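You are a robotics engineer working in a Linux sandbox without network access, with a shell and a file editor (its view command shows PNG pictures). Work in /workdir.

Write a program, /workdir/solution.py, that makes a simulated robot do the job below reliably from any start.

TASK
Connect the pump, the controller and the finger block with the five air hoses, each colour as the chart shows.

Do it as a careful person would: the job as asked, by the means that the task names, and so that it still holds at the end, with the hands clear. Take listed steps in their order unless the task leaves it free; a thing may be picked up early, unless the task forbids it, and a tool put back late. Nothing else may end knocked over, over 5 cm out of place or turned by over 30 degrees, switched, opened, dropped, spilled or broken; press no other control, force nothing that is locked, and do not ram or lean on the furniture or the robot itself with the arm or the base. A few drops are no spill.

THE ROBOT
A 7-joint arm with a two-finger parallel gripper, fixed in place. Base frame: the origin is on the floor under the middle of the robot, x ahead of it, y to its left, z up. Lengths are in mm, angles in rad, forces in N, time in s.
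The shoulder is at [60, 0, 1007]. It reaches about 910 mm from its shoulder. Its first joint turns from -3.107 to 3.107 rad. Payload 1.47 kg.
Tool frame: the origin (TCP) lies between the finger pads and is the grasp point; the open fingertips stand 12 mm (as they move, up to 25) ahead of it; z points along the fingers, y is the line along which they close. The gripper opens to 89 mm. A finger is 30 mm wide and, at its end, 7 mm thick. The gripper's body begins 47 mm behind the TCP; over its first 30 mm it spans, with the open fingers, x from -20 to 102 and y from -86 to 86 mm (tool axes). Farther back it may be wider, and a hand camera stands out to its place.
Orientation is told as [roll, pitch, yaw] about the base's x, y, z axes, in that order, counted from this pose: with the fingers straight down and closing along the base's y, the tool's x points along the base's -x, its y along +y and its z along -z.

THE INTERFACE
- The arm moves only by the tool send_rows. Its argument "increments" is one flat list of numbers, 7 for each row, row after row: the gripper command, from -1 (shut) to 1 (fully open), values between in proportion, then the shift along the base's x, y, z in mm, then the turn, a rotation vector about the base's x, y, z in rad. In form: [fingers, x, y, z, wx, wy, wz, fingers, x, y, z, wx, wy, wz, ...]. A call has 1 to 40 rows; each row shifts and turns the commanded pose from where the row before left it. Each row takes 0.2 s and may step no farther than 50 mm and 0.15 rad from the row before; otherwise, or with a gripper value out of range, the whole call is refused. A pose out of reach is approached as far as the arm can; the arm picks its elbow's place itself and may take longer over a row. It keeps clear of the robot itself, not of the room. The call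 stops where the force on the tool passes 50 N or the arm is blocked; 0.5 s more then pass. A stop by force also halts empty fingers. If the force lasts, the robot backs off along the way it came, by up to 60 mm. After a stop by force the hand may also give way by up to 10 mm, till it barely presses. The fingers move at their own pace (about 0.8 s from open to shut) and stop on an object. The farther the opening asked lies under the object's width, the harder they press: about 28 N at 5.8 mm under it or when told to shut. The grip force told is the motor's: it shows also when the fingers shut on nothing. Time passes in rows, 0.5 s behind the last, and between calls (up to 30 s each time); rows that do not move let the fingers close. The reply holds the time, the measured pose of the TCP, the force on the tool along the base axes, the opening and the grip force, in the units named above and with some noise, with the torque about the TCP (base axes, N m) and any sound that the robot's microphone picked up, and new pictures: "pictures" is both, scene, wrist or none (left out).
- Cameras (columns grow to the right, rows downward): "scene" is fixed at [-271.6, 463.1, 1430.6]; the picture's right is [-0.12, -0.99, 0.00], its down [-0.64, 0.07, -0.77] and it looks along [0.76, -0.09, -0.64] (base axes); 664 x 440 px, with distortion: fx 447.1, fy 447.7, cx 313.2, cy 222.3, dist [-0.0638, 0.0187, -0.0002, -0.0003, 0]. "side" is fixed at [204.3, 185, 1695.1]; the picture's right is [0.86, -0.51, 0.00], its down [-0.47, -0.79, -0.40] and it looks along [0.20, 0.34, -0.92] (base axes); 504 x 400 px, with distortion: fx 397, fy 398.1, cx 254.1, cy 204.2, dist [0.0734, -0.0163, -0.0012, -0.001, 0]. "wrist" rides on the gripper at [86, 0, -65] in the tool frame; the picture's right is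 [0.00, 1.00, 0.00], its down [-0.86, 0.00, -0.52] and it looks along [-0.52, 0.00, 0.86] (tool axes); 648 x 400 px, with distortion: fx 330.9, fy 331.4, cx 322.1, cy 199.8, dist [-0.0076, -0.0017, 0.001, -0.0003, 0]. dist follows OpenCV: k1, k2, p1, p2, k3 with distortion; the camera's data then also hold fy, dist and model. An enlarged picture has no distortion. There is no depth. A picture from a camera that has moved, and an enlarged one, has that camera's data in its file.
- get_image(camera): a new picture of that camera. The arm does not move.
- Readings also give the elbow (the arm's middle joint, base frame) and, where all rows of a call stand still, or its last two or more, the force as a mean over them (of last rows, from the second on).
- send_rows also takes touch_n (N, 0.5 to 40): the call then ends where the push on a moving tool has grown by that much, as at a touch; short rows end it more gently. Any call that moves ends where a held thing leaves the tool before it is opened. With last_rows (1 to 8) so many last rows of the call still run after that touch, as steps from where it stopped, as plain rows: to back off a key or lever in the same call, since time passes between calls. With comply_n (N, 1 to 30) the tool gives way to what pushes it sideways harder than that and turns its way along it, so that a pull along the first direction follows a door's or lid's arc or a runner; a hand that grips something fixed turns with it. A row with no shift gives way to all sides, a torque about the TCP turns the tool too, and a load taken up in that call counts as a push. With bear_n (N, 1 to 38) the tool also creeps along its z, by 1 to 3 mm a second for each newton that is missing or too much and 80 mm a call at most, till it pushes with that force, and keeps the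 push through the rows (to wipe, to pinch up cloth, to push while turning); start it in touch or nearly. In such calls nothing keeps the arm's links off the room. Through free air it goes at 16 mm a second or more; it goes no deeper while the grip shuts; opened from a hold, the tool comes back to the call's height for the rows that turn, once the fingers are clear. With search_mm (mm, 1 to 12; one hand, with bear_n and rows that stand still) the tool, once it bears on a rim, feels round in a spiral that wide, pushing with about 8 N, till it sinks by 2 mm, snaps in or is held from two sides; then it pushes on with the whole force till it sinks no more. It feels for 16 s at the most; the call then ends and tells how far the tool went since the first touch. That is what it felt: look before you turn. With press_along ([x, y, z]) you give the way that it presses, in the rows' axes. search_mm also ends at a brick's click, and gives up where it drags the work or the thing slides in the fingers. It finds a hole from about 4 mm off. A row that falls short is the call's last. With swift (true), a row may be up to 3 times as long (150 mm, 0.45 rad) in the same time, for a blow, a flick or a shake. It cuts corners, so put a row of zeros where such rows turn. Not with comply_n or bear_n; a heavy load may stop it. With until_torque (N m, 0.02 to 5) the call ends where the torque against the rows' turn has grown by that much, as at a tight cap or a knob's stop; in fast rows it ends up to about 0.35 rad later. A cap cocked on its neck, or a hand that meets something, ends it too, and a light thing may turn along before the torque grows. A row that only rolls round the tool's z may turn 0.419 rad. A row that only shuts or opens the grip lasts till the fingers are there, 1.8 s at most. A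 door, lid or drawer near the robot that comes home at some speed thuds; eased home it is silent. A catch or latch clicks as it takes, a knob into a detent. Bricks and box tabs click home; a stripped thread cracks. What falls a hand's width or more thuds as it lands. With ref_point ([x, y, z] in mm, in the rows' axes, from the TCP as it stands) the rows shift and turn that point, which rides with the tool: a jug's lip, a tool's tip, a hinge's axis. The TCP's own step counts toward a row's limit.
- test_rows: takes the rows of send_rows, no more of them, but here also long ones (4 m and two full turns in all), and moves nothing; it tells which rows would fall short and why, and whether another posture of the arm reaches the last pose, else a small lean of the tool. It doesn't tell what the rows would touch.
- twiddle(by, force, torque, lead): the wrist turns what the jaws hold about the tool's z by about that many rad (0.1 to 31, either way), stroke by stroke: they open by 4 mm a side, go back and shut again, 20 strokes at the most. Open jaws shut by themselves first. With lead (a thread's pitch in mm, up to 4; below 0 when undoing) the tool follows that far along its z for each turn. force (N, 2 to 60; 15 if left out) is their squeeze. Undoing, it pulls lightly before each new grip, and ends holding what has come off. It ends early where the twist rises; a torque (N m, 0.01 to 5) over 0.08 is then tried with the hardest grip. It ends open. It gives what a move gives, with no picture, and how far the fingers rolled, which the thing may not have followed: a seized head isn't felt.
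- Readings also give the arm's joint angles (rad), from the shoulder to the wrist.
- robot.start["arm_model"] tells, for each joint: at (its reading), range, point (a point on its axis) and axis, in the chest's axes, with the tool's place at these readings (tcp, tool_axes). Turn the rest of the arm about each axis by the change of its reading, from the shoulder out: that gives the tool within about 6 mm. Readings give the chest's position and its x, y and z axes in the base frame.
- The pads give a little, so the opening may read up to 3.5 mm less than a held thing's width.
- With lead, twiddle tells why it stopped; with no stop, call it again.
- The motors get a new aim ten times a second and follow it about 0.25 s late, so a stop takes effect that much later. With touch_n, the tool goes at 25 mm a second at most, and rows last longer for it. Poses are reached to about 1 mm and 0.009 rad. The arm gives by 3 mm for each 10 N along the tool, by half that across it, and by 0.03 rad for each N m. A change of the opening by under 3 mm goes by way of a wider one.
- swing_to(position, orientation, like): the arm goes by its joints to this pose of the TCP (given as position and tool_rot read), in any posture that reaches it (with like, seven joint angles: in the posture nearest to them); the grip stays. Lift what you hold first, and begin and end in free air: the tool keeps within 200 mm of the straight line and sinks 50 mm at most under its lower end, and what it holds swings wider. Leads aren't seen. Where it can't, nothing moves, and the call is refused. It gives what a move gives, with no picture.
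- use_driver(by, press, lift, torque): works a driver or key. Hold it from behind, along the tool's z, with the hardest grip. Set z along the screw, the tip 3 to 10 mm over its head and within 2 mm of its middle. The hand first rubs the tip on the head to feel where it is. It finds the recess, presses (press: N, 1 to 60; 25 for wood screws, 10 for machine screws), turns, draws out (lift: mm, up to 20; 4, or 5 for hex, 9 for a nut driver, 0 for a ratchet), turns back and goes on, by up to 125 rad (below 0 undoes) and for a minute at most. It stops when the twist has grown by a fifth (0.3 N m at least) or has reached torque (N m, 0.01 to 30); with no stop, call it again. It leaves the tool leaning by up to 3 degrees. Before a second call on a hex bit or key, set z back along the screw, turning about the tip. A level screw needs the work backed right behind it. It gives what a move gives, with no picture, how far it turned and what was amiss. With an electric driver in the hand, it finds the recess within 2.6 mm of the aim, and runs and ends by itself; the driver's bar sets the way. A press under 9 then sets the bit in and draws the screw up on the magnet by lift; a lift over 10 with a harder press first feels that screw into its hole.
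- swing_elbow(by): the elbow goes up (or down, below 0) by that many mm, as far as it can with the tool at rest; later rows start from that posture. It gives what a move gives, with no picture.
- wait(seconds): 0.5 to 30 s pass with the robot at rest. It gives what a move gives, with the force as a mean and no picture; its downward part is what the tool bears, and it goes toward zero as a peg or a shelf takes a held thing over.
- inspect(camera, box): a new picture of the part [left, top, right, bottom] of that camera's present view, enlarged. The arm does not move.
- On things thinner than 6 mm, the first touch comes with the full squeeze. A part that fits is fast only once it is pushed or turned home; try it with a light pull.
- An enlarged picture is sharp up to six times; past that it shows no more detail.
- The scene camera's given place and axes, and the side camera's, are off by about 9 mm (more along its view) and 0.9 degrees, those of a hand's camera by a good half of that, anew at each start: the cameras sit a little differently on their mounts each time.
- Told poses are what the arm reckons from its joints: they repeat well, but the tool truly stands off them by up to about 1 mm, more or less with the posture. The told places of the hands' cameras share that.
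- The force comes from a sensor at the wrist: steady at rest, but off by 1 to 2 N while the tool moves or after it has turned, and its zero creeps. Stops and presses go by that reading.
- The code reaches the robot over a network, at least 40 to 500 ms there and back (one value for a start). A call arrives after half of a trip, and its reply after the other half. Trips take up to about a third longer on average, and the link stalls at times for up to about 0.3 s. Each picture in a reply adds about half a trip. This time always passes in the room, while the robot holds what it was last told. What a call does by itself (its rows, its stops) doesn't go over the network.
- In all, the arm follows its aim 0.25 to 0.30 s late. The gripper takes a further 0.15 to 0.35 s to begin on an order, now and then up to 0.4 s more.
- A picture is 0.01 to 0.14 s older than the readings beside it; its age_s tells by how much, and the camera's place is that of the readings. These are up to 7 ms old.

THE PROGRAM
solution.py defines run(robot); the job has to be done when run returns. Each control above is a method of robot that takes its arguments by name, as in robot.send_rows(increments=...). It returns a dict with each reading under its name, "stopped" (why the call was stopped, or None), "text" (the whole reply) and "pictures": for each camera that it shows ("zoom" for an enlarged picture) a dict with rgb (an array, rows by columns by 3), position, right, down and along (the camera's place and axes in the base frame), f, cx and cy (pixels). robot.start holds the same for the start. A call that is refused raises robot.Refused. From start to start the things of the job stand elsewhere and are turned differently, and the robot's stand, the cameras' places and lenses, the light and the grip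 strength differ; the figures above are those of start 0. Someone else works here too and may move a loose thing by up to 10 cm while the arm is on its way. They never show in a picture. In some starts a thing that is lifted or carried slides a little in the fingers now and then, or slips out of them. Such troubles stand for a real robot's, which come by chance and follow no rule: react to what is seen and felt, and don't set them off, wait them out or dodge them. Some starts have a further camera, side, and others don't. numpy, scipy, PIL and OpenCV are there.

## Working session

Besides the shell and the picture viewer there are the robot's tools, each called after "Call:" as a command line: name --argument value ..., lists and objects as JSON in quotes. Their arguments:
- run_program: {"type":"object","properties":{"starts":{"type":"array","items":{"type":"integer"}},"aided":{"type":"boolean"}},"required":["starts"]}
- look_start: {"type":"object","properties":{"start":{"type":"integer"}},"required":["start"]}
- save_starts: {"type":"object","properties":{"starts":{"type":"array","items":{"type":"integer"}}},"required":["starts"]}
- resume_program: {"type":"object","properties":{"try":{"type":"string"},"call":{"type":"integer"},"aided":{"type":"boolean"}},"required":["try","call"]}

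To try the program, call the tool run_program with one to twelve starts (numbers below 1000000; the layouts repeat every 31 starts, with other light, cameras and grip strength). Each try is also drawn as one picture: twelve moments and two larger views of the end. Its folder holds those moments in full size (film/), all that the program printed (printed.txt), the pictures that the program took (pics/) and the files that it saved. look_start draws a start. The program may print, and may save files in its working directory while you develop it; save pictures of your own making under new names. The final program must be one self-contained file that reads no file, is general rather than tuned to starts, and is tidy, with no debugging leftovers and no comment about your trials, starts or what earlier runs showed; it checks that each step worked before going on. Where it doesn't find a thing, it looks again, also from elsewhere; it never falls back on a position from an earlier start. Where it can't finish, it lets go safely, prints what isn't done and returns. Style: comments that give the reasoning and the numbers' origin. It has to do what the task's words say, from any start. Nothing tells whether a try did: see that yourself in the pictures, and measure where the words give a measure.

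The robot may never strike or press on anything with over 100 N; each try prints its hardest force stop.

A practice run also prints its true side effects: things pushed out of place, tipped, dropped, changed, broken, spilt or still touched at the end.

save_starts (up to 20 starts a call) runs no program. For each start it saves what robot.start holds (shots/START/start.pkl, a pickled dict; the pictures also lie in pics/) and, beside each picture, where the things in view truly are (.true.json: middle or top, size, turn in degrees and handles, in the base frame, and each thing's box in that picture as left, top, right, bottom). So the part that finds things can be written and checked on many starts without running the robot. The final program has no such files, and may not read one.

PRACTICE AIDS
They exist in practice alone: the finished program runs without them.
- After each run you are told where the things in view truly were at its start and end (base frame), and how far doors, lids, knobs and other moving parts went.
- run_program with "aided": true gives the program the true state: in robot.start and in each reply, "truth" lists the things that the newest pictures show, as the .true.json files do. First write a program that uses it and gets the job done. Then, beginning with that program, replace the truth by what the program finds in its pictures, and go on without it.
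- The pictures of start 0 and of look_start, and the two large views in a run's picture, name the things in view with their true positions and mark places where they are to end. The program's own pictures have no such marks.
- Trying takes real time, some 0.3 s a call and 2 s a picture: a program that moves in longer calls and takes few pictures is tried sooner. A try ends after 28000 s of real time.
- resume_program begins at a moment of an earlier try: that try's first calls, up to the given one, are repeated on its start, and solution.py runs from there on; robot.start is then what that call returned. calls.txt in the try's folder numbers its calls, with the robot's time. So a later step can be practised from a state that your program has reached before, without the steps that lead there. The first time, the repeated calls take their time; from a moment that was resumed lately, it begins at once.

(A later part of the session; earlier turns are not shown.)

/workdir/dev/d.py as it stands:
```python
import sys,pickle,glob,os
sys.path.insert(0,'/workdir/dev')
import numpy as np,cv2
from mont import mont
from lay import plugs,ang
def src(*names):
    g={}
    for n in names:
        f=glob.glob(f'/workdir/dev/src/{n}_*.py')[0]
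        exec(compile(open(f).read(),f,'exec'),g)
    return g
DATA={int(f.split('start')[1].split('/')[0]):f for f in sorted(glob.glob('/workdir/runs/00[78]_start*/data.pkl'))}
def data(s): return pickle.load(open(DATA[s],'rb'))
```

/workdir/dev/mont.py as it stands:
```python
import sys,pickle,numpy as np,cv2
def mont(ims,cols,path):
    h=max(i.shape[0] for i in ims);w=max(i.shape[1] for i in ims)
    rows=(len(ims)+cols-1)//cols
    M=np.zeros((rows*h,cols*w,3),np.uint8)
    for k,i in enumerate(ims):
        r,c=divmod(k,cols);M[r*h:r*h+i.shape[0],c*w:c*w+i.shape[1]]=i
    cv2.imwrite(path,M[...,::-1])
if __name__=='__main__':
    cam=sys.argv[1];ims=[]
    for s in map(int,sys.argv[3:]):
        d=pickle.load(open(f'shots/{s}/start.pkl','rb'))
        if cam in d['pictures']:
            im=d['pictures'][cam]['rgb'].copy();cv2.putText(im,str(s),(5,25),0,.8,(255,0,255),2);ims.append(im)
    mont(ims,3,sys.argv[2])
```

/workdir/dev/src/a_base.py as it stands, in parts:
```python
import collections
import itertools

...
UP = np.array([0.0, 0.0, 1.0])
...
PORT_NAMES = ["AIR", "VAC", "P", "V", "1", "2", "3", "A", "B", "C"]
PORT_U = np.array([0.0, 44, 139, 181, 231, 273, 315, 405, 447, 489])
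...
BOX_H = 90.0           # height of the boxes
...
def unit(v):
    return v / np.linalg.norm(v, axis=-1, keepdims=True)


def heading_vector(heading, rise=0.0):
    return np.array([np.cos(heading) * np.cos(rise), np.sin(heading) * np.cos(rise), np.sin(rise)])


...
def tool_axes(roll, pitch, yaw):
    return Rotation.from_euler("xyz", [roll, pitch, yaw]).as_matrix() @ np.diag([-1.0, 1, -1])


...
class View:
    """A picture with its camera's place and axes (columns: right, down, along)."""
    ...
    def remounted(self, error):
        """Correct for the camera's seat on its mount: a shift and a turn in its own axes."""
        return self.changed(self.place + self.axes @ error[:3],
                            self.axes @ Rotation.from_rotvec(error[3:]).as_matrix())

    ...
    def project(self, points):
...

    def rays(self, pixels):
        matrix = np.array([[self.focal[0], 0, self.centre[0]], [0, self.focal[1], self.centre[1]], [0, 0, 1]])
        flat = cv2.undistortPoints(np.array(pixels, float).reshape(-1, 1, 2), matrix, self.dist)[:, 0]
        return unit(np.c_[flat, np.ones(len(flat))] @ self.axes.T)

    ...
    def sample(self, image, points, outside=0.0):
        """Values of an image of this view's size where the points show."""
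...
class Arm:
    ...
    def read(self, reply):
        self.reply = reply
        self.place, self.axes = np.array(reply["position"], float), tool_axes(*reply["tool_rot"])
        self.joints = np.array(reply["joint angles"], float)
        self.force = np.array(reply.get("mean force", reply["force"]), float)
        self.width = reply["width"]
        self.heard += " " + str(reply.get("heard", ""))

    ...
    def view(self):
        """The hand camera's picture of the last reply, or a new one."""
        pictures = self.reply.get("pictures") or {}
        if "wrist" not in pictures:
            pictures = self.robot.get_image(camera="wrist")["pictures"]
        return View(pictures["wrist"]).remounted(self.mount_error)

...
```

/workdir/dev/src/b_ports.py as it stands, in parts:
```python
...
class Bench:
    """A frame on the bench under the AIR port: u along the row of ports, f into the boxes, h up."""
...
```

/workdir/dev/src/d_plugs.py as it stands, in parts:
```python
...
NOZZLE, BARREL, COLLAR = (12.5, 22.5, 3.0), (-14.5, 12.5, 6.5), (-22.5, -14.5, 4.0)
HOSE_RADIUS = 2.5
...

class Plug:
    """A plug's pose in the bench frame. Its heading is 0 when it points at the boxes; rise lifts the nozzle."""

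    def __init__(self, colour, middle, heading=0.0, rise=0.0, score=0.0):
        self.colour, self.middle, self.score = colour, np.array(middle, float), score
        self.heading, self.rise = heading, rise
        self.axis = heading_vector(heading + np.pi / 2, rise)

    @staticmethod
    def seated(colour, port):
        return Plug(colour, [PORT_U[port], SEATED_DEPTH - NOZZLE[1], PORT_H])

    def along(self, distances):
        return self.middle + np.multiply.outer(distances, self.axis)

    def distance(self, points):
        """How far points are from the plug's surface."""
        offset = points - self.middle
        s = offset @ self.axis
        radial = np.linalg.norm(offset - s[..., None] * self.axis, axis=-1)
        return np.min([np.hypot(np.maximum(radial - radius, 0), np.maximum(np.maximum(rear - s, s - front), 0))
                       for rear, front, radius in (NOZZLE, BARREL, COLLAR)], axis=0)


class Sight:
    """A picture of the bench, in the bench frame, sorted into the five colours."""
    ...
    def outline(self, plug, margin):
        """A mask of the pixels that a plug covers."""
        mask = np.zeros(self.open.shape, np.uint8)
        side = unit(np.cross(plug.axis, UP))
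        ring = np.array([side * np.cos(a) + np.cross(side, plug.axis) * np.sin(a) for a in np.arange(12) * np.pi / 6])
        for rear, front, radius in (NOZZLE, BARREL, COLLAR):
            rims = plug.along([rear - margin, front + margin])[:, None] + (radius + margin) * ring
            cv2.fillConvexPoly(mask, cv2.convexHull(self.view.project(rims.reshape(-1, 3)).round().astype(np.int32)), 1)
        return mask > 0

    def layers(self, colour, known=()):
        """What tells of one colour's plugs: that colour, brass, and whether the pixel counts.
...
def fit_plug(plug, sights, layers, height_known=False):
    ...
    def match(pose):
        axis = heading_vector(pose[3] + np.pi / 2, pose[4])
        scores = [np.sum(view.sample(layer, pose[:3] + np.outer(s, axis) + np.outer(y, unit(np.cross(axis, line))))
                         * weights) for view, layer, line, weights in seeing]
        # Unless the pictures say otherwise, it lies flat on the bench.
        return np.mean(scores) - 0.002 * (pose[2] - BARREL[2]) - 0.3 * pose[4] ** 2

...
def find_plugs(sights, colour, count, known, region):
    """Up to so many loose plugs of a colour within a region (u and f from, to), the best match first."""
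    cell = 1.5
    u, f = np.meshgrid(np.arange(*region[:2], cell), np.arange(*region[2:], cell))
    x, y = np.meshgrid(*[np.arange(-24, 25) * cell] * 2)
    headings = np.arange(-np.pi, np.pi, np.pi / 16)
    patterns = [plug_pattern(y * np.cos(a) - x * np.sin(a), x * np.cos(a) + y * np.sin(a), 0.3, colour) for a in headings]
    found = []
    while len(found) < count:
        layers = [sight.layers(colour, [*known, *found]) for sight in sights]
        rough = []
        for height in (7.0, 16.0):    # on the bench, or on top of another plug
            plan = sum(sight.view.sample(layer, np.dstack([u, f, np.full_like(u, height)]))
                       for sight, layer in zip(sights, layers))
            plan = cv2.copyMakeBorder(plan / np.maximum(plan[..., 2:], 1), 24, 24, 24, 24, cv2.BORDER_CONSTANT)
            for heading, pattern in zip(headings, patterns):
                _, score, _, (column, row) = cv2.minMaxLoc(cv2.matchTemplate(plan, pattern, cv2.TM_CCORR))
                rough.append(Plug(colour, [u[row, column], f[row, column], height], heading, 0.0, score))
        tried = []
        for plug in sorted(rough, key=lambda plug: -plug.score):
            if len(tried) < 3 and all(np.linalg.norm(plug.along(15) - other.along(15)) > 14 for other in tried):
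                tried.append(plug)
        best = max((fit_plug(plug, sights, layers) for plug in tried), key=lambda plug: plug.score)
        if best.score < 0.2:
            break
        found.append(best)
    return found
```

View /workdir/dev/v/a.png

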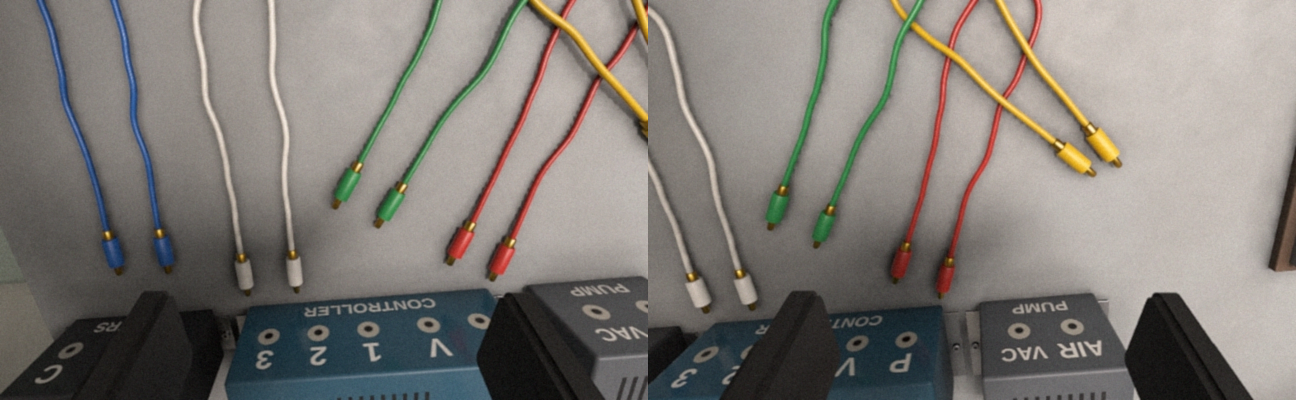

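```bash
cd /workdir/dev; python3 - <<'EOF'
s=open('src/d_plugs.py').read()
s=s.replace("- 0.3 * pose[4] ** 2","- 1.5 * pose[4] ** 2")
s=s.replace("cell = 1.5\n","cell, half = 2.0, 18\n").replace("np.arange(-24, 25) * cell","np.arange(-half, half + 1) * cell").replace("np.pi / 16)","np.pi / 12)").replace("24, 24, 24, 24, cv2","*[half] * 4, cv2")
s=s.replace('''        self.axis = heading_vector(heading + np.pi / 2, rise)
''','''        self.axes = plug_axes(heading, rise)
        self.axis = self.axes[:, 0]
''').replace('''class Plug:''','''def plug_axes(heading, rise=0.0, roll=0.0):
    """Columns: towards the nozzle, to the left, up."""
    return Rotation.from_euler("xyz", [roll, -rise, heading + np.pi / 2]).as_matrix()


class Plug:''')
s=s.replace('''        side = unit(np.cross(plug.axis, UP))
        ring = np.array([side * np.cos(a) + np.cross(side, plug.axis) * np.sin(a) for a in np.arange(12) * np.pi / 6])
''','''        ring = np.array([plug.axes @ [0, np.cos(a), np.sin(a)] for a in np.arange(12) * np.pi / 6])
''')
open('src/d_plugs.py','w').write(s)
EOF
cat > src/e_grasp.py <<'EOF'


# ---------------------------------------------------------------- room for the fingers

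REGION = (-150.0, 600.0, -280.0, 0.0)    # u and f, from and to: where plugs can lie
CELL = 1.5
LEVELS = np.array([2.5, 6, 10, 14, 19, 25, 32, 39, 46])
FINGER_REACH = 23.6    # fingertips ahead of the TCP when nearly shut, by touching the bench
# The hand leans back, or its body would meet the soft fingers that stand on the finger block.
LEAN, LEAST_LEAN, MOST_LEAN = -0.21, -0.15, -0.42
GRIP_AT = -12.0        # TCP along the plug: the pads then stop 4 mm short of the box


def hand_points(opening):
    """Points on the undersides of the gripper, in the tool frame: (fingertips, the rest)."""
    def block(xs, ys, zs):
        return [(x, side * y, z) for x in xs for y in ys for z in zs for side in (-1, 1)]

    inner = opening / 2
    tips = block(np.linspace(-15, 15, 11), inner + np.linspace(0, 7, 4), [FINGER_REACH])
    rest = block([-15, 15], [inner, inner + 7], np.linspace(15, -16, 5))
    rest += block(np.linspace(-8, 8, 5), [inner + 10, inner + 13], [15, 0, -16])
    for z in np.linspace(-20, -47, 8):    # the linkage flares out
        rest += block(np.linspace(-18, 18, 5), [0, np.interp(-z, [18, 47], [inner + 13, 58])], [z])
    rest += block(np.linspace(-20, 102, 14), [0, 12, 25, 40], [-47])
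    rest += block([-20, 0, 20], [66], [-70]) + block([-58], [0, 30], [-83, -118])
    return np.array(tips), np.array(rest)


class Scene:
    """The loose plugs, and where hoses run, from several pictures."""

    def __init__(self, sights, chart, seated):
        self.sights = sights
        self.seated = [Plug.seated(chart[port], port) for port in seated]
        self.loose = []
        for colour in (0, 2, 3, WHITE, YELLOW):    # the harder ones last, when more is explained
            count = 2 - sum(plug.colour == colour for plug in self.seated)
            self.loose += find_plugs(sights, colour, count, self.seated + self.loose, REGION)

        # A hose can only be where all pictures that see the place show its colour.
        u, f = np.meshgrid(np.arange(*REGION[:2], CELL), np.arange(REGION[2], 90, CELL))
        self.cells = np.dstack([u, f, np.zeros_like(u)])
        images = []
        for sight in sights:
            counts = sight.layers(0, self.seated + self.loose)[..., 2:]
            images.append(np.dstack([np.maximum(sight.colours, 1 - counts), counts]))
        self.hoses = np.zeros((len(LEVELS), *u.shape, len(COLOURS)), np.float32)
        for layer, height in zip(self.hoses, LEVELS):
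            seen = np.array([1 - sight.view.sample(1 - image, self.cells + height * UP, outside=0.0)
                             for sight, image in zip(sights, images)])
            inside = np.array([sight.view.shows(self.cells + height * UP) for sight in sights])
            layer[:] = seen[..., :-1].min(0) * ((seen[..., -1] * inside).sum(0) > 1.5)[..., None] * (f < -2)[..., None]
        filled = self.hoses.max(-1) > 0.6
        self.hose_top = (filled * (LEVELS + HOSE_RADIUS)[:, None, None]).max(0)

    def at(self, heights, points):
        """Values of a map over the bench at these points."""
        column = np.clip(np.rint((points[..., 0] - REGION[0]) / CELL).astype(int), 0, heights.shape[1] - 1)
        row = np.clip(np.rint((points[..., 1] - REGION[2]) / CELL).astype(int), 0, heights.shape[0] - 1)
        return heights[row, column]

    def solid_top(self, margin, but=None):
        """Heights of the boxes and the plugs, all grown by a margin."""
        u, f = self.cells[..., 0], self.cells[..., 1]
        top = np.where((f > -margin) & (u > -50) & (u < PORT_U[-1] + 50), BOX_H + margin, -99.0)
        top[(f > 25 - margin) & (np.abs(u - PORT_U[8]) < 65)] = 190    # the soft fingers
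        for plug in self.seated + self.loose:
            if plug is not but:
                near = np.linalg.norm(self.cells[..., :2] - plug.middle[:2], axis=-1) < 30
                covered = plug.distance(self.cells[near] + plug.middle[2] * UP) < margin
                top[near] = np.maximum(top[near], np.where(covered, plug.middle[2] + BARREL[2], -99.0))
        return top


class Grasp:
    """A pose of the tool in the bench frame, with the fingers' opening on the way down."""

    def __init__(self, place, axes, opening, cost, bite):
        self.place, self.axes, self.opening, self.cost = place, axes, opening, cost
        self.bite = bite    # how far the fingertips reach under the middle of what they grip


def best_grasp(scene, plug, shun=()):
    """The grasp on a plug's barrel that keeps best clear of everything else, or None."""
    solid, near_solid = scene.solid_top(1.0, plug), scene.solid_top(3.5, plug)
    best = None
    for opening, sides in ((26, (0, -3, 3)), (22, (0, -2, 2)), (18, (0,)), (34, (0, -4, 4))):
        tips, rest = hand_points(opening)
        between = np.array([(x, y, FINGER_REACH) for x in np.linspace(-12, 15, 10)
                            for y in np.arange(1 - opening / 2, opening / 2, 2.0)])
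        for side, twist, roll in itertools.product(sides, (0, -0.2, 0.2, -0.4, 0.4), (0, -0.15, 0.15)):
            # The closing fingers turn the plug into line, if they get down on both sides of it.
            slack = opening / 2 - abs(side) - BARREL[2] - 15 * abs(np.sin(twist))
            if slack < 2:
                continue
            frame = plug_axes(plug.heading + twist, 0.0, roll)
            axes = frame @ tool_axes(0, LEAN, 0)
            place = plug.middle + frame @ [GRIP_AT, side, 0]
            lowest = (tips @ axes.T)[:, 2].min()
            place += frame[:, 2] * (max(1.0, plug.middle[2] - 7) - lowest - place[2]) / frame[2, 2]
            bite = (plug.middle - place - axes @ [15, 0, FINGER_REACH]) @ frame[:, 2]
            tip_points, rest_points = place + tips @ axes.T, place + rest @ axes.T
            points = np.r_[tip_points, rest_points]
            if bite < 2.5 or (scene.at(solid, points) > points[:, 2]).any():
                continue
            gap_points = place + between @ axes.T
            if (scene.at(solid, gap_points) > 0).any():
                continue
            cost = (0.1 * np.sqrt((scene.at(near_solid, points) > points[:, 2]).sum())
                    + 3.0 * np.mean(scene.at(scene.hose_top, tip_points) > tip_points[:, 2])
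                    + 1.0 * np.mean(scene.at(scene.hose_top, rest_points) > rest_points[:, 2])
                    + 2.0 * np.mean(scene.at(scene.hose_top, gap_points) > 0)
                    + 0.5 * abs(twist) + 1.0 * abs(roll) + 0.02 * abs(side) + 0.15 / slack + 0.003 * opening)
            cost += sum(0.5 * np.exp(-np.linalg.norm(place - other.place) / 4) for other in shun)
            if best is None or cost < best.cost:
                best = Grasp(place, axes, opening, cost, bite)
    return best


# ---------------------------------------------------------------- the order of the work

def covering(plug, port, drift=0.0):
    """From 0 to 1: how badly a plug in this port would be in the way of gripping a loose plug.

    The hand needs about 30 mm beside a seated plug. The loose one may yet drift along the row.
    """
    lane = plug.along([-15, 10])[:, 0]
    low, high = lane.min() + min(drift, 0), lane.max() + max(drift, 0)
    return float(np.clip((38 - max(low - PORT_U[port], PORT_U[port] - high)) / 10, 0, 1))


def plan_order(loose, chart, seated, first_cost):
    """The plug and port to do next, such that seated plugs come to cover the fewest loose ones.

    A search over all orders, and over both ways round for each hose.
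    """
    ports = [port for port in range(10) if port not in seated]
    crowding = [[a is not b and b.distance(a.along(np.linspace(-15, 10, 6))).min() < BARREL[2] + 11
                 for b in loose] for a in loose]
    cover = {(i, port): covering(plug, port) for i, plug in enumerate(loose) for port in range(10)}
    # A hose follows its carried end sideways once that is 120 mm off; its other plug then drifts.
    drifted = {}
    for (i, plug), own, port in itertools.product(enumerate(loose), ports, range(10)):
        way = PORT_U[own] - plug.middle[0]
        drifted[i, own, port] = covering(plug, port, 0.5 * (way - np.clip(way, -120, 120)))

    @functools.lru_cache(maxsize=None)
    def rest(left, filled):
        best = (0.0, None, None) if not left else (np.inf, None, None)
        for i in left:
            plug = loose[i]
            own = [port for port in filled if chart[port] == plug.colour]
            if len(left) == len(loose):
                trouble = first_cost[i]
            else:
                trouble = max([drifted[i, own[0], port] if own else cover[i, port] for port in (*filled, *seated)])
                trouble += 0.7 * any(crowding[i][j] for j in left)
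            for port in ports:
                if chart[port] == plug.colour and port not in filled:
                    cost = trouble + 1e-6 * (PORT_U[port] - plug.middle[0]) ** 2
                    cost += rest(left - {i}, filled | {port})[0]
                    best = min(best, (cost, i, port), key=lambda choice: choice[0])
        return best

    cost, i, port = rest(frozenset(range(len(loose))), frozenset())
    return cost, (None if i is None else loose[i]), port
EOF
sed -i 's/^import itertools/import functools\nimport itertools/' src/a_base.py
python3 - <<'EOF'
s=open('src/a_base.py').read()
s=s.replace('''    def rays(self, pixels):''','''    def shows(self, points):
        pixels = self.project(points)
        return ((pixels >= 0) & (pixels <= np.array(self.rgb.shape[1::-1]) - 1)).all(-1)

    def rays(self, pixels):''')
open('src/a_base.py','w').write(s)
EOF
cat > vis.py <<'EOF'
import numpy as np,cv2
PAL=np.array([[255,40,40],[255,220,0],[0,220,0],[40,110,255],[255,255,255]])
def draw(G,sc,grasps=(),k=1.5,paths=()):
    R=G['REGION'];C=G['CELL']
    occ=(sc.hoses>0.6)
    im=np.zeros(occ.shape[1:3]+(3,))+30
    for l,h in enumerate(G['LEVELS']):
        for c in range(5): im[occ[l,...,c]]=PAL[c]*(0.45+0.55*h/46)
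    im=cv2.resize(im.astype(np.uint8),None,fx=C*k,fy=C*k,interpolation=cv2.INTER_NEAREST)
    T=lambda p:(int((p[0]-R[0]+C/2)*k),int((p[1]-R[2]+C/2)*k))
    for p in sc.loose+sc.seated:
        cv2.line(im,T(p.along(-22)),T(p.along(22)),(180,120,0),int(5*k)); cv2.line(im,T(p.along(-9)),T(p.along(7)),PAL[p.colour].tolist(),int(12*k))
    for u in G['PORT_U']: cv2.circle(im,T((u,3)),4,(200,200,200),1)
    for g in grasps:
        if g is None: continue
        for q in g.place+G['hand_points'](g.opening)[0]@g.axes.T: cv2.circle(im,T(q),0,(255,0,255),-1)
    for P in paths:
        for q in P: cv2.circle(im,T(q),2,(0,255,255),-1)
    return im[:int(295*k)][::-1].copy()
EOF
cat > t10.py <<'EOF'
from d import *
import time,vis
G=src('a','b','c','d','e'); globals().update(G)
np.set_printoptions(precision=1,suppress=True,linewidth=170)
chart=[0, 1, 0, 1, 3, 2, 4, 4, 3, 2];ims=[]
for s in (map(int,sys.argv[1:]) if sys.argv[1:] else DATA):
    D=data(s);B=Bench(D['origin'],D['heading']);t0=time.time()
    S=[Sight(View(r['pictures']['wrist']).remounted(D['mount']),B) for r in D['sur']]
    sc=Scene(S,chart,[]);t1=time.time()
    gs=[best_grasp(sc,p) for p in sc.loose];t2=time.time()
    c,p,port=plan_order(sc.loose,chart,[],[g.cost if g else 3 for g in gs])
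    print(s,' '.join('%s%.0f:%s'%(COLOURS[p.colour][0],p.middle[0],'%.2f'%g.cost if g else '--') for p,g in zip(sc.loose,gs)),'| %.2f'%c,COLOURS[p.colour],round(p.middle[0]),PORT_NAMES[port],np.diff([t0,t1,t2,time.time()]))
    ims.append(vis.draw(G,sc,gs,1.25))
mont(ims,2,'v/a.png')
EOF
python3 t10.py 35 52 37 39 49 53 57 58
```

```text
35 r147:-- r169:-- g260:0.10 g216:0.10 b443:-- b462:-- w333:0.55 w312:0.55 y77:0.10 y35:0.10 | 3.08 green 260 C [4.5 0.6 0.2]
52 r252:0.44 r167:0.13 g285:0.10 g216:0.10 b445:0.10 b487:0.10 w337:0.11 w369:0.11 y123:0.10 y168:0.10 | 2.24 yellow 123 VAC [4.6 0.7 0.2]
37 r112:0.10 r157:0.13 g209:0.10 g164:0.10 b424:0.10 b469:0.10 w371:0.10 w326:0.10 y-25:0.10 y21:0.10 | 1.29 green 209 2 [4.6 0.7 0.2]
39 r133:0.11 r97:0.11 g223:0.10 g271:-- b449:0.10 b494:0.10 w283:0.36 w233:0.26 y21:0.10 y-24:0.10 | 1.54 white 283 A [4.4 0.6 0.2]
49 r131:-- r115:-- g218:0.10 g259:0.10 b416:0.15 b454:0.10 w322:0.10 w368:0.25 y36:0.10 y81:0.11 | 1.77 green 259 C [4.3 0.6 0.2]
53 r126:0.10 r167:0.22 g152:0.10 g195:0.10 b453:0.10 b407:0.10 w352:0.10 w309:0.10 y1:0.10 y46:0.10 | 1.80 blue 453 B [4.4 0.6 0.2]
57 r122:0.42 r164:0.45 g212:-- g236:-- b443:0.10 b489:0.10 w395:0.10 w349:0.10 y51:0.10 y109:0.10 | 1.95 blue 489 B [4.5 0.6 0.2]
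58 r147:0.10 r101:0.10 g227:0.10 g182:0.10 b407:-- b427:-- w370:0.10 w326:0.10 y63:0.10 y18:0.10 | 1.00 green 227 C [4.3 0.7 0.2]
```

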